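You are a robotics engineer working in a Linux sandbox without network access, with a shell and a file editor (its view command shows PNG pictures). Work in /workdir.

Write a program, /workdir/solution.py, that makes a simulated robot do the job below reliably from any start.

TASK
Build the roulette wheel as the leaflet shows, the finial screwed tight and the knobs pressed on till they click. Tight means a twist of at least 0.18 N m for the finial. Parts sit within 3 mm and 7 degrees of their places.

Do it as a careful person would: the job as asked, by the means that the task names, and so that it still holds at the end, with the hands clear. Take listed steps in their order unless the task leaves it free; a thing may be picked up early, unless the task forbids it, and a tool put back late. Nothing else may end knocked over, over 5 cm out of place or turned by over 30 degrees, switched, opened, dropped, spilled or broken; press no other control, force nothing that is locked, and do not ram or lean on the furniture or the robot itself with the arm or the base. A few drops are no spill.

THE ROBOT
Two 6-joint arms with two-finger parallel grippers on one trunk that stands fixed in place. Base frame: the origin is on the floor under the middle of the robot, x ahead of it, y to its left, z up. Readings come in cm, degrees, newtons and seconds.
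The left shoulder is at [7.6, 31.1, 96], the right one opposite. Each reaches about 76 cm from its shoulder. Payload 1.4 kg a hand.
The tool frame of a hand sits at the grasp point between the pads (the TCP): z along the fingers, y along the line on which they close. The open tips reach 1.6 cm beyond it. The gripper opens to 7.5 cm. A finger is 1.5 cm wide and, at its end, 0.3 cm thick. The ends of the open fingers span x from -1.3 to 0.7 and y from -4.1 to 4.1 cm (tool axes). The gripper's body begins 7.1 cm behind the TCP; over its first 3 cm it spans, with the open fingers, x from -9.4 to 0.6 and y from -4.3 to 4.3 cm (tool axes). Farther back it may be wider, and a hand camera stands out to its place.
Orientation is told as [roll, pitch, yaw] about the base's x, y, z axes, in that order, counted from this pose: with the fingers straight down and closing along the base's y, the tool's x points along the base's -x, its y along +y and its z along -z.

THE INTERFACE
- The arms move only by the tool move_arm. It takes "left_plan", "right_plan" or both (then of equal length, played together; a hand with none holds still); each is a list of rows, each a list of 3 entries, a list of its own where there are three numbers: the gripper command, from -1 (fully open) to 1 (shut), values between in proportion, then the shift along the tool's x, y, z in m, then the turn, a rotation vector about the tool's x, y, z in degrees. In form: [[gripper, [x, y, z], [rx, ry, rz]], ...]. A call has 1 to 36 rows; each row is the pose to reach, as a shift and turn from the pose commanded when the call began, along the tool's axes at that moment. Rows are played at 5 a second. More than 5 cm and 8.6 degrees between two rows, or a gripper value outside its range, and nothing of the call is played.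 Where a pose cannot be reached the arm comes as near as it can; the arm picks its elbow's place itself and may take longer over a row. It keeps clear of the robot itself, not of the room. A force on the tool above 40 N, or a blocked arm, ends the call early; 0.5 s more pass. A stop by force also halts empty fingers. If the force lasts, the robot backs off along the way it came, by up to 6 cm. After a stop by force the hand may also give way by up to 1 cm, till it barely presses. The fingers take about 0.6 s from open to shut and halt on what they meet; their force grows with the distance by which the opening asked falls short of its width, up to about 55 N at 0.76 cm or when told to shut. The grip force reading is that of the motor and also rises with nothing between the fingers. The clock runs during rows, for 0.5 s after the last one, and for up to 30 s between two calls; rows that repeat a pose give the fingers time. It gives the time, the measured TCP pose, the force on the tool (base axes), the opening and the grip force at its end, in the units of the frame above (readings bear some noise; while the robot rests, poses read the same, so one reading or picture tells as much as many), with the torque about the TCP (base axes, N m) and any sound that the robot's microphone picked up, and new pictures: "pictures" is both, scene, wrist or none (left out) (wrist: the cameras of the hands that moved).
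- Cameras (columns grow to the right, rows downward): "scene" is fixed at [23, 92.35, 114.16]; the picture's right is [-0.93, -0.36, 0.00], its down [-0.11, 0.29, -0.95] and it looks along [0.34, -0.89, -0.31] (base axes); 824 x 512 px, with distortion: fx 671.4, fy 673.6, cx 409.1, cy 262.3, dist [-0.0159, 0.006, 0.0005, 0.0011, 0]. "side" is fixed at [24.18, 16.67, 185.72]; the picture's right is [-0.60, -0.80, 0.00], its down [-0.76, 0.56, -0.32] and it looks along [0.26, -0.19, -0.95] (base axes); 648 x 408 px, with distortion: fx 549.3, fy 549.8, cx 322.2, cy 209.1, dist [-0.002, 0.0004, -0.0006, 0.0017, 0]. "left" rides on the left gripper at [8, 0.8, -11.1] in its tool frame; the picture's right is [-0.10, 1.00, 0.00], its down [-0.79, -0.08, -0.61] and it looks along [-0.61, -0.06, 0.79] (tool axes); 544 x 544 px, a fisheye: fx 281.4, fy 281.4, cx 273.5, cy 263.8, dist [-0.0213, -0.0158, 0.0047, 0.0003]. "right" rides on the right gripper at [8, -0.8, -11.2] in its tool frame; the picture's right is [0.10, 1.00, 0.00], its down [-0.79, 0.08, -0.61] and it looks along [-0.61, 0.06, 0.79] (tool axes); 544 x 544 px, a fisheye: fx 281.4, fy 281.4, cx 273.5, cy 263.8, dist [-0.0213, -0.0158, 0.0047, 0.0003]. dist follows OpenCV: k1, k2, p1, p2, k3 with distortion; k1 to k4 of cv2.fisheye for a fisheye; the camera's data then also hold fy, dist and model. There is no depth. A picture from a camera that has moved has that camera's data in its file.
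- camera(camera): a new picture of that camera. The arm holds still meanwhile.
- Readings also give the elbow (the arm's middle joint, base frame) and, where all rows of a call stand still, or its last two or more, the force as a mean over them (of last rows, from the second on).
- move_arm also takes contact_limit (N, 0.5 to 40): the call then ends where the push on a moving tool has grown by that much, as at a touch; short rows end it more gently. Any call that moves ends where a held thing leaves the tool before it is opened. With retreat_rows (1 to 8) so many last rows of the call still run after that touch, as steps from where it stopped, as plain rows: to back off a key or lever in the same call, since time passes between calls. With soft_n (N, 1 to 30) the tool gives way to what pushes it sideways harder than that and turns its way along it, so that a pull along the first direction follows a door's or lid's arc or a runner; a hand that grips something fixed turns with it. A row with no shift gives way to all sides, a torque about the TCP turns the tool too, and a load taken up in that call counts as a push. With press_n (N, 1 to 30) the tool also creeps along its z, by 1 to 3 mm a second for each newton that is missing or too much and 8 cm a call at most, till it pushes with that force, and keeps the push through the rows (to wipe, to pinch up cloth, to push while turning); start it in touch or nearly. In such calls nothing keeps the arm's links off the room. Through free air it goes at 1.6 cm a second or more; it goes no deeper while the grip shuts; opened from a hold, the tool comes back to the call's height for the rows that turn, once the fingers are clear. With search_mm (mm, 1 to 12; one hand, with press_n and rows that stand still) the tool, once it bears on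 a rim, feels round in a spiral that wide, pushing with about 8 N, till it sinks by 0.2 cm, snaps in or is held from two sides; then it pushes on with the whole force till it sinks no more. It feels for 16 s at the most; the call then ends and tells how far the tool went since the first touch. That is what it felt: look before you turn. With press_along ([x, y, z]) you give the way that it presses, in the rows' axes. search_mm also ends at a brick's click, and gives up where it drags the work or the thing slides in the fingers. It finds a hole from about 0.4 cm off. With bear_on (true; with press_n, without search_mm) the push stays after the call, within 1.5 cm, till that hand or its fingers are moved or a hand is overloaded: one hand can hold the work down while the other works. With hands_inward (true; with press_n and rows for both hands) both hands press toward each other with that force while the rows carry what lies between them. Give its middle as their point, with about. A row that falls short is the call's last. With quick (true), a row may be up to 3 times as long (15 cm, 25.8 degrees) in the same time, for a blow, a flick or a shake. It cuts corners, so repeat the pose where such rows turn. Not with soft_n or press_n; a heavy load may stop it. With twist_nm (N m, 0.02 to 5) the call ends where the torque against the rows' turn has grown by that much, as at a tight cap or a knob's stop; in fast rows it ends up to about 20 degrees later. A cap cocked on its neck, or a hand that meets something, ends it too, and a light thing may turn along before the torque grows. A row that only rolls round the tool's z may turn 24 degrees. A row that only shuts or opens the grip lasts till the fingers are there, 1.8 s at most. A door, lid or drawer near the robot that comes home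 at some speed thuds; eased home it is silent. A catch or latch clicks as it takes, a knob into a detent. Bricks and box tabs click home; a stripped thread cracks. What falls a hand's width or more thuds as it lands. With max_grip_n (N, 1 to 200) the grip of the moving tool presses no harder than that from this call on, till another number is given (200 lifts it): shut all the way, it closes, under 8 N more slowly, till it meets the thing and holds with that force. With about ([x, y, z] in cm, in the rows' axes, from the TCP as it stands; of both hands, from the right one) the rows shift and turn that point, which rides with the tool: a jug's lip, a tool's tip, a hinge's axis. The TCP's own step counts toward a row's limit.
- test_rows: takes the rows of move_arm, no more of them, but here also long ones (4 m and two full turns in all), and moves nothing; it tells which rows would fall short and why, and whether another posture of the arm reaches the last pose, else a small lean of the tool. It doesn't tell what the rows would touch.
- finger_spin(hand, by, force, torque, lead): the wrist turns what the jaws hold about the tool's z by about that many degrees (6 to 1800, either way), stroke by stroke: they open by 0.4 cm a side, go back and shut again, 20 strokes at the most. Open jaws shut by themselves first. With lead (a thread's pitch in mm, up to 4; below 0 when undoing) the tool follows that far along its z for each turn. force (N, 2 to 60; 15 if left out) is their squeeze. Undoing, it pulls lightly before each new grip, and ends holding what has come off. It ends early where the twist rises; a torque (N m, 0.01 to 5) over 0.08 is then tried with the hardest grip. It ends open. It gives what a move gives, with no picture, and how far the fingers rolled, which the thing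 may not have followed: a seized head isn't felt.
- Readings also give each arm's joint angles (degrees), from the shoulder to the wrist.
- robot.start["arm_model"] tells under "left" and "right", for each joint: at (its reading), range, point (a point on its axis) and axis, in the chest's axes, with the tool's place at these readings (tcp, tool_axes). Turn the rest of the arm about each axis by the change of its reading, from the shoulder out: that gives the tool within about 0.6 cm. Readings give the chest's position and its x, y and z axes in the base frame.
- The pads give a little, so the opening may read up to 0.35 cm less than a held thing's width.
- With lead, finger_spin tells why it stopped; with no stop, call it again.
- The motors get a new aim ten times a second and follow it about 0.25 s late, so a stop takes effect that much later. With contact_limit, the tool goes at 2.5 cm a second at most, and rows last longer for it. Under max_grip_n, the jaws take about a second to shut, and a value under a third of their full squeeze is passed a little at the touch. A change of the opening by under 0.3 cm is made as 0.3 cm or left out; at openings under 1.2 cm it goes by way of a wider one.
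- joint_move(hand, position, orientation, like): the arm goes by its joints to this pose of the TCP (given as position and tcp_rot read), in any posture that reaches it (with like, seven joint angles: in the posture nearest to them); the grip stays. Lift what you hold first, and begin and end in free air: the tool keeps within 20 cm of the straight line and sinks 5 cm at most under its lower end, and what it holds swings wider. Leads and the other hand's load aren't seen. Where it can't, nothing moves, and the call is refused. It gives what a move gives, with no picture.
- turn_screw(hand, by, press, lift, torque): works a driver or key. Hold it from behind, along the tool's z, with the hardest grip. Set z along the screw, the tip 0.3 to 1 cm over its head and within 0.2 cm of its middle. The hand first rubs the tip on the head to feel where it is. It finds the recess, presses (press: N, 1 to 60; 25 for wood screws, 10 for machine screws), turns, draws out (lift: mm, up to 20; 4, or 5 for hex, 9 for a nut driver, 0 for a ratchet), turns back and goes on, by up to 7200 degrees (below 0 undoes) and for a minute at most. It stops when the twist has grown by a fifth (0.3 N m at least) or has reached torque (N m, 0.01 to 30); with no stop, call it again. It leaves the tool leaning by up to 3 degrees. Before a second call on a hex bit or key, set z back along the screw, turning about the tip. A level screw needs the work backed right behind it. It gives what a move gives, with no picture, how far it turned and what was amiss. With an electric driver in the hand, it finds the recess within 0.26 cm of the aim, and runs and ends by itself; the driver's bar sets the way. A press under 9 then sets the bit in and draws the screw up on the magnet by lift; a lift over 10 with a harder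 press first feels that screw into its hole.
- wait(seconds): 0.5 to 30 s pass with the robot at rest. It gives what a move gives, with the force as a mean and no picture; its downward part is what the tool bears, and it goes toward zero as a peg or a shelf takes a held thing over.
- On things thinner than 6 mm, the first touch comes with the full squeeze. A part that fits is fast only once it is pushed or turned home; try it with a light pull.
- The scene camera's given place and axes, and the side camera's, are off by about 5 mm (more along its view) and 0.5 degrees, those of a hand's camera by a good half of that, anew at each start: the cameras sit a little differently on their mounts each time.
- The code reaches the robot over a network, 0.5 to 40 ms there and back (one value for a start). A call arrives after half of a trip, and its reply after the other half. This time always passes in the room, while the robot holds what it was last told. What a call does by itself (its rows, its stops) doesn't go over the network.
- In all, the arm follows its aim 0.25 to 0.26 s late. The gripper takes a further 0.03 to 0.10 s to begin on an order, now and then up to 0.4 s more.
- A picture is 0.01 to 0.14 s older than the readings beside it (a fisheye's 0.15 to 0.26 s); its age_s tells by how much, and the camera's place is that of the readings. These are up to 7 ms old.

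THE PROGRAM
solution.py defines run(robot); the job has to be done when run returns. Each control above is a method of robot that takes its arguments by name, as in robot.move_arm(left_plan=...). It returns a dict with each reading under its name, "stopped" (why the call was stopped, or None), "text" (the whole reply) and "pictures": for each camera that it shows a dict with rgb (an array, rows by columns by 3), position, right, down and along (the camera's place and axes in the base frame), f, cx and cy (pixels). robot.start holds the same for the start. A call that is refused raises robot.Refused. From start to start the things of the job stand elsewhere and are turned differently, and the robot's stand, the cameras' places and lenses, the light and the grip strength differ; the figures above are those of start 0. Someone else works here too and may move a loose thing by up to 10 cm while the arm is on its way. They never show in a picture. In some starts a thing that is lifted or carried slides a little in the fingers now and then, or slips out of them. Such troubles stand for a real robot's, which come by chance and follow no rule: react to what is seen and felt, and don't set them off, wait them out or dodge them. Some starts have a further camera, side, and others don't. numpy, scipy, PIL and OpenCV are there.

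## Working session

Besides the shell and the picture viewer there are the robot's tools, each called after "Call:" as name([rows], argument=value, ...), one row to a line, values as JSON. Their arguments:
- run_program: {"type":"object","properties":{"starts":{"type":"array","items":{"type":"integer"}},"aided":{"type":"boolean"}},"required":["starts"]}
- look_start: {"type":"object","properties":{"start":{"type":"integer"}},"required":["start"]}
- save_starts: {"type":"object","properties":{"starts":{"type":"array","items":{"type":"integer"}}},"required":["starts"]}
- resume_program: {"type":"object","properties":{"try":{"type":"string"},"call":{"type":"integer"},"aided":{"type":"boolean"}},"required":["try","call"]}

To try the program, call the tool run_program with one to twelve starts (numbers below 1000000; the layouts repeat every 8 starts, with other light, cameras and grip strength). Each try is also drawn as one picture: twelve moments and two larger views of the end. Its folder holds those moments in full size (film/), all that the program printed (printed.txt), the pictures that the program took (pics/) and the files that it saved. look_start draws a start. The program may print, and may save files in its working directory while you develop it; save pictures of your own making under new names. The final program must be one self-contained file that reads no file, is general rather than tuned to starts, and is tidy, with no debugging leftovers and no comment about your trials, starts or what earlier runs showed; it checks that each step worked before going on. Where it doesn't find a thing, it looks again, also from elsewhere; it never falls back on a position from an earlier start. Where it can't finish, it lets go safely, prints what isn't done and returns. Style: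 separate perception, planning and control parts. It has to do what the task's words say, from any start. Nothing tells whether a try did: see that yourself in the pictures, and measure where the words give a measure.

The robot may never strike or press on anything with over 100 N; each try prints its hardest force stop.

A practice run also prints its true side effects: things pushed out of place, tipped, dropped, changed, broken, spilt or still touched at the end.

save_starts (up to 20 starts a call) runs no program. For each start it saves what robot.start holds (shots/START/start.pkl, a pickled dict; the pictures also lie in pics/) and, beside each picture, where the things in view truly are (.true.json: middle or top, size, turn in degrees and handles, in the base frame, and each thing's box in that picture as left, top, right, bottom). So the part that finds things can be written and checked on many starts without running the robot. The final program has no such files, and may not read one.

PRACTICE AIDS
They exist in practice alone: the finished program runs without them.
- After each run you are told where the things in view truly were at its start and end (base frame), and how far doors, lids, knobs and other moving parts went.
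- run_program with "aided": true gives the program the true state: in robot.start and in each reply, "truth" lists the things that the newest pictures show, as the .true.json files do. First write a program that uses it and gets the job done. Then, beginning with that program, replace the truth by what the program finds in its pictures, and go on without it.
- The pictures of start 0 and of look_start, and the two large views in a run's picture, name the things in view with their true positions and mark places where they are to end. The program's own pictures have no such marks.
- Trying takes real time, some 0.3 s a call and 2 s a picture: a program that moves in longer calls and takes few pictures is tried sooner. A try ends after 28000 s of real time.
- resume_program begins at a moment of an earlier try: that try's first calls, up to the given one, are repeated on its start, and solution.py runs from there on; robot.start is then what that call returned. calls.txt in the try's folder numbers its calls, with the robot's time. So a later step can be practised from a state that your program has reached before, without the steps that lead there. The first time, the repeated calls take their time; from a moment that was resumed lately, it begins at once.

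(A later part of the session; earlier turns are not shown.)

```bash
cd /workdir; cat src/50_* src/52_*
```

```text
# ======================================================================================
# Planning
# ======================================================================================

def arc_between(model, start, end):
    """Poses from start to end round an arm's base; a load that is upright at both ends stays so."""
    base = model.base

    def polar(pose):
        out = pose[:3, 3] - base
        swing = heading(out - pose[:3, :3] @ HAND_OFFSET)
        yaw = swing + wrapped(hand_yaw(pose) - swing)
        return np.array([heading(out), length(out[:2]), out[2], yaw]), rot_z(-yaw) @ pose[:3, :3]

    (first, first_axes), (last, last_axes) = polar(start), polar(end)
    tipping, change = rotation_vector(last_axes @ first_axes.T), last - first
    travel = length([change[0] * max(first[1], last[1]), change[1], change[2]])
    count = 1 + int(max(travel / 1.5, math.hypot(change[3], length(tipping)) / (6 * DEG)))
    poses = []
    for part in np.arange(1, count + 1) / count:
        swing, out, up, yaw = first + part * change
        poses.append(frame(base + out * direction(swing) + up * UP, rot_z(yaw) @ rotation(part * tipping) @ first_axes))
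    return poses


def sweep_between(model, start, end):
    """Poses from start to end with all joints turning evenly."""
    first, last = model.joints(start), model.joints(end)
    if first is None or last is None:
        return line_between(start, end)
    count = 1 + int(np.abs((last - first) / (2, 2, 2, 3, 3, 6)).max() / DEG)
    return [model.hand(joints) for joints in np.linspace(first, last, count + 1)[1:-1]] + [end]


def line_between(start, end, pace=1.0, turn=5 * DEG):
    step = step_between(start, end)
    count = 1 + int(max(length(step[:3]) / pace, length(step[3:]) / turn))
    return [nudged(start, step * k / count) for k in range(1, count)] + [end]


def spiral(centre, first, last):
    """Level poses that go twice round a centre, from one radius to another, and come back to it."""
    radii = np.r_[first / 2, np.linspace(first, last, 26), last / 2, 0, 0]
    return [shifted(centre, radius * direction(k * 28 * DEG)) for k, radius in enumerate(radii)]


def body_balls(model, joints, gap):
    hand = hand_balls(round(gap, 1))
    return np.vstack([np.c_[carry(model.hand(joints), hand[:, :3]), hand[:, 3]], arm_balls(model.base, joints)])


def ball_gap(first, second):
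    return (np.linalg.norm(first[:, None, :3] - second[:, :3], axis=2) - first[:, 3:] - second[:, 3]).min()


class Space:
    """What one arm has to keep clear of: the table, the things, the robot's plate and, on a route, the other arm.

    It may come close to the things that go with the one that it works on, and touch those in without.
    """

    def __init__(self, world, arm, working_on=None, without=(), floor=0.0, margin=0.5):
        self.arm, self.model = arm, arm.model
        self.table = min(world.height, working_on.root.underside) if working_on else world.height
        self.floor = self.table + floor
        self.obstacles = [(thing.kind.shape, thing.pose, -0.08 if working_on and thing.root is working_on.root else margin)
                          for thing in world.things if thing not in without]
        self.other_arm = None

    def joints(self, pose, reserve=0.0):
        """The joint angles for a pose, if they keep a reserve from their limits."""
        joints = self.model.joints(pose)
        if joints is None or (joints < JOINT_LOW + reserve * np.array([1, 1, 3, 1, 1, 1])).any():
            return None
        return joints if (joints <= JOINT_HIGH - reserve).all() else None

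    def rooms(self, pose, gap, grip=None, reserve=0.0):
        """The clearances, with the hand at a pose, from things, from the plate and from the floor that it keeps to."""
        joints = self.joints(pose, reserve)
        if joints is None:
            return np.full(3, -np.inf)
        balls = body_balls(self.model, joints, gap)
        load = carry(pose @ grip.pose, grip.kind.shape.corners) if grip else np.zeros((0, 3))
        centres, radii = np.vstack([balls[:, :3], load]), np.r_[balls[:, 3], np.zeros(len(load))]
        lowest = (centres[:, 2] - radii).min()
        least = min(3.0, lowest - self.table)
        for shape, place, margin in self.obstacles:
            if length(place[:3, 3] - pose[:3, 3]) < shape.extent + 22:
                local = localise(place, centres)
                near = np.linalg.norm(local, axis=1) - radii < shape.extent + least + margin
                if near.any():
                    least = min(least, (shape.distance(local[near]) - radii[near]).min() - margin)
        if self.other_arm is not None:
            least = min(least, ball_gap(balls[balls[:, 3] > 0.3], self.other_arm) - 1)
        plate = min((PLATE.distance(centres) - radii).min(), plate_gap(tool_pose(self.model.base, joints)) - 0.5)
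        return np.array([least, plate, lowest - self.floor])

    def room(self, pose, gap, grip=None, reserve=0.0):
        return self.rooms(pose, gap, grip, reserve).min()

    def highest(self, pose, rise):
        """A pose raised by as much of a rise as the joints allow, kept off the plate and within the arm's stretch."""
        inward = direction(heading(self.model.base - pose[:3, 3]))
        for height in np.arange(rise, 0.5, -0.25):
            for shift in [*np.outer(np.arange(0, 1.2 * height, 0.2), AHEAD), 0.3 * height * inward]:
                moved = shifted(pose, height * UP + shift)
                joints = self.joints(moved, 1.5 * DEG)
                if joints is not None and plate_gap(tool_pose(self.model.base, joints)) > 0.5 + 0.1 * height:
                    return moved
        return raised(pose, min(rise, 0.5))

    def route(self, start, end, gap, grip=None):
        """A way that rises, swings over and comes down, high enough to pass over small things."""
        other = self.arm.other
        self.other_arm = body_balls(other.model, other.joints, other.gap)
        reserve = 0.0 if self.joints(start) is not None else -3 * DEG
        ends = [(start, np.nan_to_num(self.rooms(start, gap, grip, reserve), neginf=0)), (end, self.rooms(end, gap, grip))]
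        if (ends[1][1] < (-0.6, -0.2, -np.inf)).any():
            raise Trouble("a place cannot be got at")

        def free(path, wanted):
            """Near an end that is itself tight, a way may be about as tight."""
            return all((self.rooms(pose, gap, grip, reserve) >= np.min(
                [[wanted] * 3] + [rooms - 0.25 + 0.25 * apart(pose, tight) for tight, rooms in ends], axis=0)).all()
                for pose in path[::-1])

        def high(pose):
            return (pose @ grip.pose)[2, 3] > self.floor + 4.4 if grip else pose[2, 3] > self.floor + 8.5

        for wanted, any_height in ((1.5, apart(start, end) < 4), (1.5, True), (0.8, True), (0.3, True)):
            ups, downs = ([next((path for path in self.climbs(pose, rise)
                                 if (any_height or high(path[-1])) and free(path[1:], wanted)), None)
                           for rise in (0, 2, 4, 7, 11, 16)] for pose in (start, end))
            pairs = [(up, down) for up in ups for down in downs if up and down]
            pairs.sort(key=lambda pair: pair[0][-1][2, 3] + pair[1][-1][2, 3])
            for between, (up, down) in itertools.product((arc_between, sweep_between), pairs):
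                over = between(self.model, up[-1], down[-1])
                if free(over[::5], wanted) and free(over, wanted):
                    return up[1:] + over + down[-2::-1]
        raise Trouble("there is no free way for the arm")

    def climbs(self, pose, rise):
        """Ways up from a pose: straight, or drawing in or leaning out where the wrist has no more play."""
        if not rise:
            yield [pose]
            return
        out, first = direction(heading(pose[:3, 3] - self.model.base)), self.highest(pose, min(rise, 2))
        for shift, lean in ((0 * out, 0), (-3 * out, 0), (3 * out, 0), (3 * AHEAD, 0), (0 * out, 10), (-6 * out, 10), (0 * out, 22)):
            top = nudged(pose, np.r_[rise * UP + shift, lean * DEG * np.cross(out, UP)])
            yield [pose] + line_between(pose, first) + line_between(first, top)
# ---- how to hold a part, and by which arm ----------------------------------------------

LEANS = np.array([10, 5, 15, 0, 20, 25, -5, 30, -10, 35, -15, 40, -20, 45, -25, 50, -30, 55]) * DEG
FALLEN_LEANS = np.array([53, 50, 56, 40, 70, 85, 100, 120, 135, -45, -60, -75, -90, -105, -120]) * DEG
FAIR_COST, KNOB_PUSH = 6.0, 20.0


def grasp_pose(kind, place, yaw, lean):
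    """The hand round a part that stands upright at a place."""
    along = 0.3 * np.clip(lean / (30 * DEG), -1, 1)
    axes = hand_axes(yaw, lean)
    height = kind.tip_height + (FINGER_FRONT - abs(along)) * abs(math.sin(lean))
    return frame(place[:3, 3] + height * UP - axes @ (along, 0, FINGER_TIP), axes)


def lean_cost(lean):
    return (abs(lean - 10 * DEG) / (20 * DEG)) ** 1.5


@dataclass(eq=False)
class Hold:
    """The pose of a hand in the axes of a part that it grips across some width."""
    pose: np.ndarray
    width: float

    @property
    def opening(self):
        return self.width + 1.4

    def turned(self, angle):
        return Hold(upright((0, 0, 0), angle) @ self.pose, self.width)


@lru_cache(maxsize=None)
def usual_holds(kind):
    return [Hold(grasp_pose(kind, np.eye(4), 0, lean), kind.width) for lean in LEANS]


@lru_cache(maxsize=None)
def fallen_holds(kind):
    """Holds round the waist of a part that lies on its side; a deflector may also be taken by its ends."""
    ways = [(0, kind.width)] + [(90 * DEG, np.ptp(DEFLECTOR.corners[:, 0]))] * (kind is A_DEFLECTOR)
    holds = []
    for (yaw, width), lean in itertools.product(ways, FALLEN_LEANS):
        depth = np.clip((kind.width / 2 - 0.12 - FINGER_FRONT * abs(math.cos(lean))) / abs(math.sin(lean)), 0.1, 0.5)
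        axes = hand_axes(yaw, lean)
        holds.append(Hold(frame(kind.waist * UP + (depth - FINGER_TIP) * axes[:, 2], axes), width))
    return holds


@dataclass
class Grasp:
    """How an arm holds a part at one place."""
    arm: "Arm"
    thing: Thing
    hold: Hold
    cost: float = np.inf

    @property
    def pose(self):
        return self.thing.pose @ self.hold.pose


class Reach:
    """One arm's best grasp with each hold, at a part that is to be taken or a place that is to get one."""

    def __init__(self, world, arm, thing, margin=0.5):
        self.arm, self.thing, self.kind, self.known = arm, thing, thing.kind, {}
        self.space = Space(world, arm, thing, without=[thing], margin=margin)
        self.present = thing in world.things
        self.seat = not self.present and thing.root is world.bowl

    def __getitem__(self, hold):
        if hold not in self.known:
            grasps = [Grasp(self.arm, self.thing, hold.turned(turn)) for turn in self.turns(hold)]
            for grasp in grasps:
                grasp.cost = self.posture_cost(grasp.pose)
            grasps = sorted((grasp for grasp in grasps if grasp.cost < np.inf), key=lambda grasp: grasp.cost)
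            self.known[hold] = next(filter(self.is_clear, grasps), Grasp(self.arm, self.thing, hold))
        return self.known[hold]

    def turns(self, hold):
        """By how much a hold may be turned about the part's axis."""
        thing = self.thing
        if self.kind is A_DEFLECTOR and (self.present or thing.on or thing.fallen):
            return 0, math.pi
        if thing.fallen and tilt_of(thing.pose) < 170 * DEG:
            yaws = heading(thing.pose[2, :3]) + np.array([0, math.pi])
        elif self.kind is A_CROSS and self.present:
            yaws = np.arange(45, 360, 90) * DEG
        else:
            yaws = heading(localise(thing.pose, 2 * thing.point - self.arm.model.base)) + np.arange(-120, 121, 15) * DEG
        return yaws - hand_yaw(hold.pose)

    def best(self, count=1):
        """The cheapest grasps at an upright part."""
        grasps = []
        for hold in usual_holds(self.kind):
            if len(grasps) < count or lean_cost(hand_lean(hold.pose)) < grasps[count - 1].cost:
                grasps = sorted(grasps + [self[hold]], key=lambda grasp: grasp.cost)
        return [grasp for grasp in grasps[:count] if grasp.cost < np.inf]

    def posture_cost(self, pose):
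        model, point = self.arm.model, self.thing.point
        joints = self.space.joints(pose, 3 * DEG) if abs(pose[2, 1]) < 0.4 and pose[2, 2] < -0.4 else None
        if joints is None:
            return np.inf
        play = np.minimum(joints - JOINT_LOW, JOINT_HIGH - joints) / np.array([10, 10, 35, 8, 15, 15]) / DEG
        cost = lean_cost(hand_lean(pose)) + 0.3 * joints[5] ** 2 + 2 * np.square(np.maximum(0, 1 - play)).sum()
        cost += (max(0, -joints[2] - 30 * DEG) / (20 * DEG)) ** 2
        cost += 3 * behind_plate(model, raised(pose, 3), point + self.kind.tip_height * UP)
        cost += 1.5 * max(0, 1.8 - plate_gap(tool_pose(model.base, joints)))
        if self.seat and self.kind is A_KNOB:
            strength = model.strength(pose, point)
            cost += max(0, 28 - strength) / 4 if strength > KNOB_PUSH else np.inf
        return cost

    def is_clear(self, grasp):
        pose, opening = grasp.pose, grasp.hold.opening
        if self.space.room(pose, opening) < 0:
            return False
        above = raised(pose, self.kind.entry + 1) if self.seat else self.space.highest(pose, 2)
        _, aside, _ = localise(pose, above[:3, 3])
        return (above[2, 3] > pose[2, 3] + 1.3 and abs(aside) < 0.35 + 2 * abs(pose[2, 1])
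                and self.space.room(above, opening, reserve=2 * DEG) >= 0)


def behind_plate(model, hand, point):
    return PLATE_IN_SIGHT[0].cuts(point[None], carry(hand, model.mount[:3, 3]), 1.0)[0]


@dataclass
class Carry:
    take: Grasp = None
    put: Grasp = None
    cost: float = np.inf


def cheapest(options, default=Carry()):
    return min((option for option in options if option.cost < np.inf), key=lambda option: option.cost, default=default)


def direct_carry(source, target, holds):
    best = Carry()
    for hold in holds:
        least = 0 if source.thing.fallen else 2 * lean_cost(hand_lean(hold.pose))
        if least < best.cost and source[hold].cost < best.cost:
            best = cheapest([best, Carry(source[hold], target[hold], source[hold].cost + target[hold].cost)])
    return best


def bare_places(world, kind, arms, near, count, room_wanted=5.0):
    """Places on the bare table where a part can stand for a while, well within the reach of some arms."""
    table, radius = world.table, kind.shape.corners[:, :2].max() + 1.5
    bare = table.top & (table.bare | table.under(BOWL, world.bowl.pose, 2))
    free = cv2.distanceTransform(bare.astype(np.uint8), cv2.DIST_L2, 3) * table.PACE
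    points = table.points[::8, ::8][free[::8, ::8] > radius]
    room = np.min([thing.kind.shape.distance(localise(thing.pose, points + 0.5 * UP)) for thing in world.things], axis=0)
    room = np.minimum(room, points[:, 0] - 20) - radius
    points, room = points[room > 0.5], room[room > 0.5]
    costs = sum(np.square(np.linalg.norm(points - arm.model.base, axis=1) - 47) for arm in arms) / 40
    costs += np.linalg.norm(points - near, axis=1) / 20 + np.maximum(0, room_wanted - room)
    chosen = []
    for point in points[np.argsort(costs)]:
        if len(chosen) < count and all(length(point - other) > 5 for other in chosen):
            chosen.append(point)
    return [Thing(kind, upright(point)) for point in chosen]


def staged_carry(world, source, target):
    """The first leg of a carry by way of the table, where the part is gripped anew or changes hands."""
    takes, puts, best = source.best(4), target.best(3), Carry()
    arms = source.arm, target.arm
    for place in bare_places(world, source.kind, arms, target.thing.point, 5) if takes and puts else ():
        there, again = (Reach(world, arm, place) for arm in arms)
        first = cheapest(Carry(take, there[take.hold], take.cost + 0.3 * there[take.hold].cost) for take in takes)
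        onward = min(put.cost + again[put.hold].cost for put in puts)
        best = cheapest([best, Carry(first.take, first.put, first.cost + onward + 2.5)])
    return best


def plan_carry(world, arms, kind, margin):
    """How to bring a loose, upright part of a kind to a seat, or at least nearer to one."""
    sources = [Reach(world, arm, part, margin) for arm in arms for part in world.loose(kind) if not part.fallen]
    targets = [Reach(world, arm, seat, margin) for arm in arms for seat in world.open_seats(kind)]
    sources, targets = ([reach for reach in group if reach.best()] for group in (sources, targets))
    each = [cheapest(direct_carry(source, target, usual_holds(kind)) for source in sources if source.arm is target.arm)
            for target in targets]
    fair = [item for item in each if item.cost < FAIR_COST]
    if fair:
        return max(fair, key=lambda item: item.put.cost) if kind is A_DEFLECTOR else cheapest(fair)
    if not sources or not targets or any(source.thing.on for source in sources):
        return cheapest(each)
    source, target = (min(group, key=lambda reach: reach.best()[0].cost) for group in (sources, targets))
    return cheapest(each + [staged_carry(world, source, target)])


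def plan_righting(world, arms, part):
    """How to stand a fallen part up in the tray or on the table, or else lay it down where that can be done."""
    kind, in_two = part.kind, []
    holds = fallen_holds(kind) if tilt_of(part.pose) > 40 * DEG else usual_holds(kind)
    sources = [Reach(world, arm, part, -0.05) for arm in arms]
    sources = [source for source in sources if any(source[hold].cost < np.inf for hold in holds)]
    holes = [(source, Reach(world, source.arm, hole, 0.2)) for source in sources for hole in world.empty_holes()
             if kind is A_DEFLECTOR]
    pairs = [(source, Reach(world, source.arm, place)) for source in sources
             for place in bare_places(world, kind, [source.arm], part.point, 8, 9.0)]
    for group in (holes, pairs):
        at_once = cheapest(direct_carry(source, standing, holds) for source, standing in group)
        if at_once.cost < 3 * FAIR_COST:
            return at_once
    for (source, standing), fall, yaw in itertools.product(pairs, kind.falls[:1], np.arange(0, 360, 30) * DEG):
        lying = Reach(world, source.arm, Thing(kind, kind.resting(standing.thing.point, rot_z(yaw) @ fall)))
        second = direct_carry(lying, standing, fallen_holds(kind))
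        if second.cost < 3 * FAIR_COST:
            first = direct_carry(source, lying, holds)
            in_two.append(Carry(first.take, first.put, first.cost + 2 * second.cost))
    return cheapest(in_two, at_once)


def plan_put(world, arm, places):
    """Where an arm can put the part that it holds: the best of some places, or None."""
    hold = Hold(inverse(arm.grip.pose), arm.grip.width)
    return cheapest((Reach(world, arm, place, 0.2)[hold] for place in places), None)
```

```bash
cd /workdir; cat src/53_* src/55_* src/60_*
```

```text
# ---- moving the bowl -------------------------------------------------------------------

RIM_OPENING, WORKING_REACH, HELPING_REACH, CLEAR_OF_PLATE = 4.5, 52.5, 69.0, 25.5


def rim_pose(bowl, bearing, way):
    """The hand astride the bowl's rim at a bearing, facing one way or the other along it."""
    axes = rotation(19 * DEG * np.cross(UP, direction(bearing))) @ hand_axes(bearing + way * 90 * DEG)
    return frame(bowl[:3, 3] + 14.1 * direction(bearing) + 4.4 * UP - axes @ (0, 0, FINGER_TIP), axes)


@dataclass
class Shift:
    """An arm takes the rim at a bearing and brings the bowl to a goal."""
    arm: "Arm"
    bearing: float
    way: int
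    goal: np.ndarray


def slots_awkwardness(arm, seats):
    """For a pose of the bowl: how many of some slots would be too far or too near for an arm, and by how much."""
    def awkwardness(bowl):
        total = 0.0
        for seat in seats:
            pose = bowl @ seat.place
            out = min(length((pose[:3, 3] - hand_axes(yaw_of(pose) + turn, 22 * DEG) @ HAND_OFFSET - arm.model.base)[:2])
                      for turn in (0, math.pi))
            excess = max(0, out - 47, CLEAR_OF_PLATE - pose[0, 3])
            total += min(excess, 1) + 0.1 * excess
        return total
    return awkwardness


def middle_awkwardness(worker):
    """For a pose of the bowl: how much too far its middle would be for a working arm and for its helper."""
    def awkwardness(bowl):
        near, far = (length((bowl[:3, 3] - arm.model.base)[:2]) for arm in (worker, worker.other))
        return max(0, near - WORKING_REACH + 3) + 0.7 * max(0, far - HELPING_REACH + 6)
    return awkwardness


def middle_is_handy(world, arms):
    near, far = sorted(length((world.bowl.point - arm.model.base)[:2]) for arm in arms)
    return near < WORKING_REACH and far < HELPING_REACH


def bowl_places(world):
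    """Where the bowl can be slid to in a straight line, staying on the table and clear of all else."""
    steps = np.array([(x, y, 0) for x in np.arange(-12, 12.1, 1) for y in np.arange(-12, 12.1, 1) if x * x + y * y < 150])
    ways = world.bowl.point + steps[:, None] * np.array([0, 0.35, 0.7, 1])[:, None]
    others = [thing for thing in world.things if thing.root is not world.bowl]
    rooms = [thing.kind.shape.distance(localise(thing.pose, ways + 0.5 * UP)) - 15.2 - (3 if thing.kind.width else 2)
             for thing in others] + [ways[..., 0] - 32.5]
    clear = np.all([room >= np.minimum(0, room[:, :1] - 0.1) for room in rooms], axis=(0, 2))
    ring = ring_edge(14.0, 0, 4)[:, :3]
    return ways[clear & (world.table.carries(ways[:, -1:] + ring).all(axis=1) | ~steps.any(axis=1)), -1]


def plan_shift(world, arms, awkwardness, turns):
    """One stroke on the rim that makes the bowl's pose as little awkward as can be; None if none helps."""
    start = world.bowl.pose
    goals = [(awkwardness(goal) + 0.08 * apart(goal, start) + 0.1 * abs(turn), goal)
             for place in bowl_places(world) for turn in turns for goal in [upright(place, yaw_of(start) + turn)]]
    goals = sorted((item for item in goals if item[0] < awkwardness(start) - 0.3), key=lambda item: item[0])
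    holds = []
    for arm in arms:
        before, during = (Space(world, arm, world.bowl, without) for without in ([world.bowl], world.wheel))
        for bearing, way in itertools.product(np.arange(0, 360, 7.5) * DEG, (-1, 1)):
            pose = rim_pose(start, bearing, way)
            if min(before.room(raised(pose, rise), RIM_OPENING, reserve=4 * DEG) for rise in (0, 3)) > 0.15:
                holds.append((during, bearing, way, inverse(start) @ pose))
    for _, goal in goals[:600]:
        found = []
        for space, bearing, way, hold in holds:
            if joints_for(space.model.base, goal @ hold) is not None:
                path = [pose @ hold for pose in line_between(start, goal, 4, 20 * DEG)][::-1] + [raised(goal @ hold, 3)]
                if all(space.room(pose, RIM_OPENING, reserve=4 * DEG) > 0.8 for pose in path):
                    joints = np.array([space.joints(pose) for pose in (path[0], start @ hold)])
                    found.append((np.minimum(joints - JOINT_LOW, JOINT_HIGH - joints).min(), Shift(space.arm, bearing, way, goal)))
        if found:
            return max(found, key=lambda item: item[0])[1]
    return None


# ---- turning the finial ----------------------------------------------------------------

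@dataclass
class Stroke:
    """A clockwise turn of a hand round the finial, from the yaw first down to last."""
    arm: "Arm"
    lean: float
    first: float
    last: float

    @property
    def span(self):
        return self.first - self.last


def free_yaws(world, arm, finial, lean):
    """The longest run of yaws, from high to low, at which an arm can hold the finial."""
    space, runs = Space(world, arm, finial, without=[finial]), [[]]
    for yaw in heading(finial.point - arm.model.base) + np.arange(100, -101, -10) * DEG:
        pose = grasp_pose(A_FINIAL, finial.pose, yaw, lean)
        if space.room(pose, A_FINIAL.opening, reserve=4 * DEG) > 0.1 and space.joints(raised(pose, 2.5), 2 * DEG) is not None:
            runs[-1].append(yaw)
        else:
            runs.append([])
    return max(runs, key=len)


def plan_stroke(world, arms, finial, wanted):
    """The stroke that comes nearest to a wanted span, with the hand as upright as may be."""
    found = []
    for arm, lean in itertools.product(arms, LEANS[:8]):
        yaws = free_yaws(world, arm, finial, lean)
        if len(yaws) > 2:
            span, middle = min(wanted, yaws[0] - yaws[-1]), (yaws[0] + yaws[-1]) / 2
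            far = length((finial.point - arm.model.base)[:2])
            found.append((span / wanted - 0.25 * lean_cost(lean) - 0.01 * far,
                          Stroke(arm, lean, middle + span / 2, middle - span / 2)))
    if not found:
        raise Trouble("no arm can turn the finial")
    return max(found, key=lambda item: item[0])[1]


def plan_spin(world, arms):
    """How far to spin the rotor clockwise so that an empty pin faces the nearer arm; 0 if there is no need."""
    arm = min(arms, key=lambda arm: length(world.bowl.point - arm.model.base))
    seats = world.open_seats(A_KNOB)
    if any(grasp.cost < 2 for seat in seats for grasp in Reach(world, arm, seat).best()):
        return 0.0
    facing = heading(arm.model.base - world.bowl.point)
    angle = min((heading(seat.point - world.bowl.point) - facing + 25 * DEG) % (2 * math.pi) for seat in seats) - 25 * DEG
    return angle if angle > 25 * DEG else 0.0


def rotor_tipped(rotor, toward, angle=ROTOR_PLAY):
    """How the rotor and all on it move when it is pressed down at a point off its middle."""
    out = direction(heading(toward - rotor.point))
    pivot = rotor.point + ROTOR_PIVOT * out
    return frame(pivot, rotation(angle * np.cross(UP, out))) @ frame(-pivot)


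@dataclass
class Brake:
    """The helper's shut finger tips on a point of the rotor's rim, and the stroke that clears them."""
    pose: np.ndarray
    point: np.ndarray
    strength: float
    stroke: Stroke


def plan_brakes(world, stroke, finial):
    """Ways for the other hand to hold the rotor still while the finial is tightened, the best first."""
    worker, helper, rotor, span = stroke.arm, stroke.arm.other, finial.on, 5
    space = Space(world, helper, rotor)
    yaws = free_yaws(world, worker, finial, stroke.lean)
    span = min(span, len(yaws) - 1)
    sweep = [body_balls(worker.model, worker.model.joints(grasp_pose(A_FINIAL, finial.pose, yaw, stroke.lean)), OPEN)
             for yaw in yaws]
    tips = np.array([(x, y, FINGER_TIP) for x in (finger_slant(FINGER_TIP), FINGER_FRONT) for y in (-0.33, 0.33)])
    found = []
    for swing, roll, lean in itertools.product((0, -25, 25, -50, 50), (-90, -45, 0, 45, 90), range(5, 46, 5)):
        point = rotor.point + 8 * direction(heading(helper.model.base - rotor.point) + swing * DEG) + 1.35 * UP
        axes = hand_axes(heading(point - helper.model.base), lean * DEG) @ rot_z(roll * DEG)
        pose = frame(point - axes @ tips[np.argsort(tips @ axes[2])[:2]].mean(axis=0), axes)
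        if min(space.room(raised(pose, rise), 0, reserve=3.5 * DEG) for rise in (0.7, 3)) > 0.4:
            balls = body_balls(helper.model, helper.model.joints(pose), OPEN)
            gaps = [ball_gap(balls, other) for other in sweep]
            gap, first = max((min(min(gaps[k:k + span + 1]), 4) - 0.01 * abs(2 * k + span + 1 - len(yaws)), k)
                             for k in range(len(yaws) - span))
            if gap > 0.8:
                strength = helper.model.strength(pose, point)
                found.append((min(strength, 14) + 0.8 * gap - 0.02 * lean,
                              Brake(pose, point, strength, Stroke(worker, stroke.lean, yaws[first], yaws[first + span]))))
                note("brake", swing, roll, lean, gap, strength, found[-1][0]) if found[-1][0] >= max(f[0] for f in found) else 0
    return [brake for _, brake in sorted(found, key=lambda item: -item[0])]
# ---- where to look from ----------------------------------------------------------------

def polar_pose(base, swing, reach, height, yaw=0.0, lean=0.0):
    """A hand pose by its bearing and distance from an arm's base; yaw counts from that bearing."""
    return frame(base + reach * direction(swing) + height * UP, hand_axes(swing + yaw, lean))


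def parking_pose(base, lean):
    return polar_pose(base, np.sign(base[1]) * 40 * DEG, 27 + max(0, 30 * lean), 3, 0, lean)


def survey_poses(base, attempt):
    """High poses from which one hand's camera sees its half of the table; other ones at each attempt."""
    inward, aside = -np.sign(base[1]), (0, 12, -12)[attempt % 3]
    return [polar_pose(base, inward * (swing + aside) * DEG, reach, height, inward * (yaw - 2 * aside) * DEG, lean * DEG)
            for swing, reach, height, yaw, lean in
            ((-40, 32, 2, 0, 3), (-5, 42, 4, 0, 15), (0, 25, 0, 0, 0), (38, 42, 2, -10, 12), (48, 32, 0, -45, 0))]


def calibration_poses(space, bowl, count):
    """Postures, as unlike each other as can be, from which the camera sees much of the bowl."""
    base, random = space.model.base, np.random.default_rng(0)
    ring = carry(bowl, [slot[:3, 3] for slot in SLOTS])
    far = length((bowl[:3, 3] - base)[:2])
    view, found = View(space.model.lens, None), []
    for _ in range(1500):
        pose = polar_pose(base, heading(bowl[:3, 3] - base) + random.uniform(-0.8, 0.8), random.uniform(20, min(far + 6, 60)),
                          bowl[2, 3] - base[2] + random.uniform(16, 25), random.uniform(-1.2, 1.2), random.uniform(-0.2, 0.8))
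        view.pose, view.blockers = pose @ space.model.mount, [(fingers(OPEN), pose, 0), PLATE_IN_SIGHT]
        distance = length(view.eye - bowl[:3, 3])
        if distance < 46 and view.eye[2] - bowl[2, 3] > 0.55 * distance and view.shows(ring).sum() >= 6:
            if space.room(pose, OPEN, reserve=8 * DEG) > 2.5:
                found.append((distance, pose))
    found = [pose for _, pose in sorted(found, key=lambda item: item[0])[:max(20, len(found) // 2)]]
    joints = np.array([space.model.joints(pose) for pose in found]).reshape(-1, 6) * (1, 1.5, 1.5, 1, 1.3, 0.6)
    chosen = [0] if found else []
    while 0 < len(chosen) < min(count, len(found)):
        chosen.append(np.linalg.norm(joints[:, None] - joints[chosen], axis=2).min(axis=1).argmax())
    return sorted((found[k] for k in chosen), key=hand_yaw)


def close_poses(space, thing, count):
    """Poses from which the camera sees a thing from nearby, from unlike directions."""
    random, view, found = np.random.default_rng(0), View(space.model.lens, None), []
    corners = carry(thing.pose, thing.kind.shape.corners)
    for _ in range(1500):
        yaw = heading(thing.point - space.model.base) + random.uniform(-1.9, 1.9)
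        place = thing.point + random.uniform((-7, -7, 3), (7, 7, 8)) + thing.kind.height * UP
        pose = frame(place, hand_axes(yaw, random.uniform(-0.4, 0.9)))
        view.pose, view.blockers = pose @ space.model.mount, [(fingers(OPEN), pose, 0.5), PLATE_IN_SIGHT]
        if len(found) < 60 and space.joints(pose, 4 * DEG) is not None and view.shows(corners).mean() > 0.95:
            if space.room(pose, OPEN) > 1.2:
                found.append((view.eye - thing.point, pose))
    found = sorted(found, key=lambda item: length(item[0]))[:30]
    sights, chosen = unit(np.array([sight for sight, _ in found]).reshape(-1, 3)), [0] if found else []
    while 0 < len(chosen) < min(count, len(found)):
        chosen.append(np.linalg.norm(sights[:, None] - sights[chosen], axis=2).min(axis=1).argmax())
    return [found[k][1] for k in chosen]
# ======================================================================================
# Control
# ======================================================================================

SHAKE = np.array([0.6, 1.7, -1.5, 0.9, 0.6, 0.5]) * DEG
SCATTER = np.array([0.25, 0.25, 0.6, 1 * DEG, 1 * DEG, 1 * DEG])


def reading_of(reply, side):
    turn = Rotation.from_euler("xyz", reply[side + "_tcp_rot"], degrees=True).as_matrix()
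    return frame(reply[side + "_position"], turn @ HAND_DOWN)


def camera_of(picture):
    left, _, right = np.linalg.svd(np.array([picture["right"], picture["down"], picture["along"]], float).T)
    return frame(picture["position"], left @ right)


def quiver(aims, first, last):
    """Adds to rows of joint angles a to-and-fro whose strength runs from first to last."""
    strengths = np.linspace(first, last, len(aims))
    return [aim + SHAKE * strength * (-1) ** k for k, (aim, strength) in enumerate(zip(aims, strengths))]


def off_plate(reading):
    """An aim, moved ahead or up just so far that the robot does not hold the hand back from its plate."""
    moves = (shifted(reading, step * way) for step in np.arange(0, 3, 0.1) for way in (AHEAD, UP))
    return next((moved for moved in moves if plate_gap(moved) > 0.3), reading)


class Link:
    """The robot, its newest readings, and the sounds that it has picked up."""

    def __init__(self, robot):
        self.robot, self.reply, self.sounds = robot, robot.start, ""

    def move(self, side, rows):
        try:
            self.reply = self.robot.move_arm(**{side + "_plan": rows})
        except self.robot.Refused as refusal:
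            raise Trouble(f"the robot refused a move: {refusal}") from None
        self.sounds += f"{self.reply.get('heard') or ''}"
        return self.reply["stopped"] or ("out of reach" if "out of reach" in self.reply["text"] else None)

    def picture(self, side):
        return self.robot.camera(camera=side)["pictures"][side]


class Arm:
    """Moves one hand to true poses. Friction in the joints is shaken out by a fading quiver."""

    def __init__(self, link, side):
        self.link, self.side, self.other = link, side, None
        self.aim = reading_of(link.reply, side)
        base = np.array(link.reply["chest position"], float) + (6, 30 if side == "left" else -30, 0)
        picture = link.reply["pictures"][side]
        self.model = ArmModel(base, inverse(self.aim) @ camera_of(picture), picture)
        self.opening, self.grip, self.parked = OPEN, None, False
        self.lag = np.zeros(6)

    @property
    def joints(self):
        return joints_for(self.model.base, reading_of(self.link.reply, self.side))

    @property
    def hand(self):
        return self.model.hand(self.joints)

    @property
    def gap(self):
        return self.link.reply[self.side + "_finger_gap"]

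    @property
    def twist(self):
        """The torque that resists a clockwise turn about the vertical."""
        return self.link.reply[self.side + "_ft_torque"][2]

    def aim_for(self, pose, force=0 * UP, point=None):
        """The joint angles to aim at for the hand to be at a pose, bearing its load and pushing on a point."""
        joints = self.model.joints(nudged(pose, self.lag))
        joints = self.model.joints(pose) if joints is None else joints
        if joints is None:
            raise Trouble("a place is out of reach")
        push = self.model.strain(joints, force, pose[:3, 3] if point is None else point) if force.any() else 0
        return joints + self.burden(joints) + push

    def burden(self, joints):
        """The give of the joints under what the hand holds."""
        if not self.grip:
            return 0
        return self.model.strain(joints, self.grip.kind.weight * UP, (self.model.hand(joints) @ self.grip.pose)[:3, 3])

    def play(self, aims):
        """Plays rows of joint angles."""
        poses, self.parked = [self.aim], False
        for joints in aims:
            poses += line_between(poses[-1], off_plate(tool_pose(self.model.base, joints)), 4.9, 8.4 * DEG)
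        for first in range(1, len(poses), 36):
            batch = poses[first:first + 36]
            steps = [inverse(self.aim) @ pose for pose in batch]
            stop = self.link.move(self.side, [[1 - 2 * self.opening / OPEN, (step[:3, 3] / 100).tolist(),
                                               (rotation_vector(step[:3, :3]) / DEG).tolist()] for step in steps])
            self.aim = reading_of(self.link.reply, self.side) if stop else batch[-1]
            if self.grip and (self.gap < 0.25 or "left the tool" in (stop or "")):
                part, self.grip = Thing(self.grip.kind, self.hand @ self.grip.pose), None
                raise Missing(part, "slipped out of the fingers")
            if stop:
                raise Trouble(f"the {self.side} arm was stopped: {stop}")

    def follow(self, path, speed):
        """Runs along a dense path at so many cm a row, starting and ending gently."""
        self.play(self.paced(path, speed) + [self.aim_for(path[-1])])

    def paced(self, path, speed):
        aims = np.array([joints_for(self.model.base, self.aim)] + [self.aim_for(pose) for pose in path])
        steps = [step_between(a, b) for a, b in zip([self.hand] + path, path)]
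        rows = np.cumsum([0] + [max(length(step[:3]) / speed, length(step[3:]) / (7.5 * DEG), 1e-6) for step in steps])
        count = math.ceil(rows[-1]) + 1
        paces = np.minimum(1, 0.5 * np.minimum(np.arange(1, count + 1), np.arange(count, 0, -1)))
        times = np.cumsum(paces) / paces.sum() * rows[-1]
        return list(np.array([np.interp(times, rows, column) for column in aims.T]).T)

    def settle(self, pose, level=0.15, height=0.15):
        """Brings the hand, in free air, to a nearby pose within some limits, and learns how it trails its aim."""
        for _ in range(6):
            self.play(self.paced(line_between(self.hand, pose), 1.5) + quiver([self.aim_for(pose)] * 10, 1.0, 0.0))
            miss = step_between(self.hand, pose)
            note("settle", self.side, self.grip and self.grip.kind.name, self.joints[2] / DEG, miss[:3], self.lag[:3], quiet=True)
            self.lag = np.clip(self.lag + miss - 0.7 * np.clip(miss, -SCATTER, SCATTER), -3 * SCATTER, 3 * SCATTER)
            if length(miss[:2]) < level and abs(miss[2]) < height:
                break

    def feel(self, path, push, point):
        """Goes along a path with a quiver, pushing down on a point with a force that grows to push."""
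        forces = np.minimum(np.arange(1, len(path) + 1) / 4, 1) * push
        aims = [self.aim_for(pose, -force * UP, point) for pose, force in zip(path, forces)]
        self.play(quiver(aims, 0.8, 0.6) + quiver(aims[-1:] * 5, 0.5, 0.0))

    def press(self, pose, force, point):
        """Stays at a pose while pushing on a point with a force."""
        aim = self.aim_for(pose, force, point)
        self.play(list(np.linspace(joints_for(self.model.base, self.aim), aim, 4))[1:] + quiver([aim] * 4, 0.4, 0.0))

    def relax(self):
        """Stops pushing on anything."""
        self.play(list(np.linspace(joints_for(self.model.base, self.aim), self.joints + self.burden(self.joints), 4))[1:])

        self.opening = opening
        self.play([joints_for(self.model.base, self.aim)] * 2)

    def shoot(self):
        load = (self.grip.kind.shape, self.grip.pose) if self.grip else None
        return Shot(self.model, self.link.picture(self.side), self.joints, self.gap, load)
```

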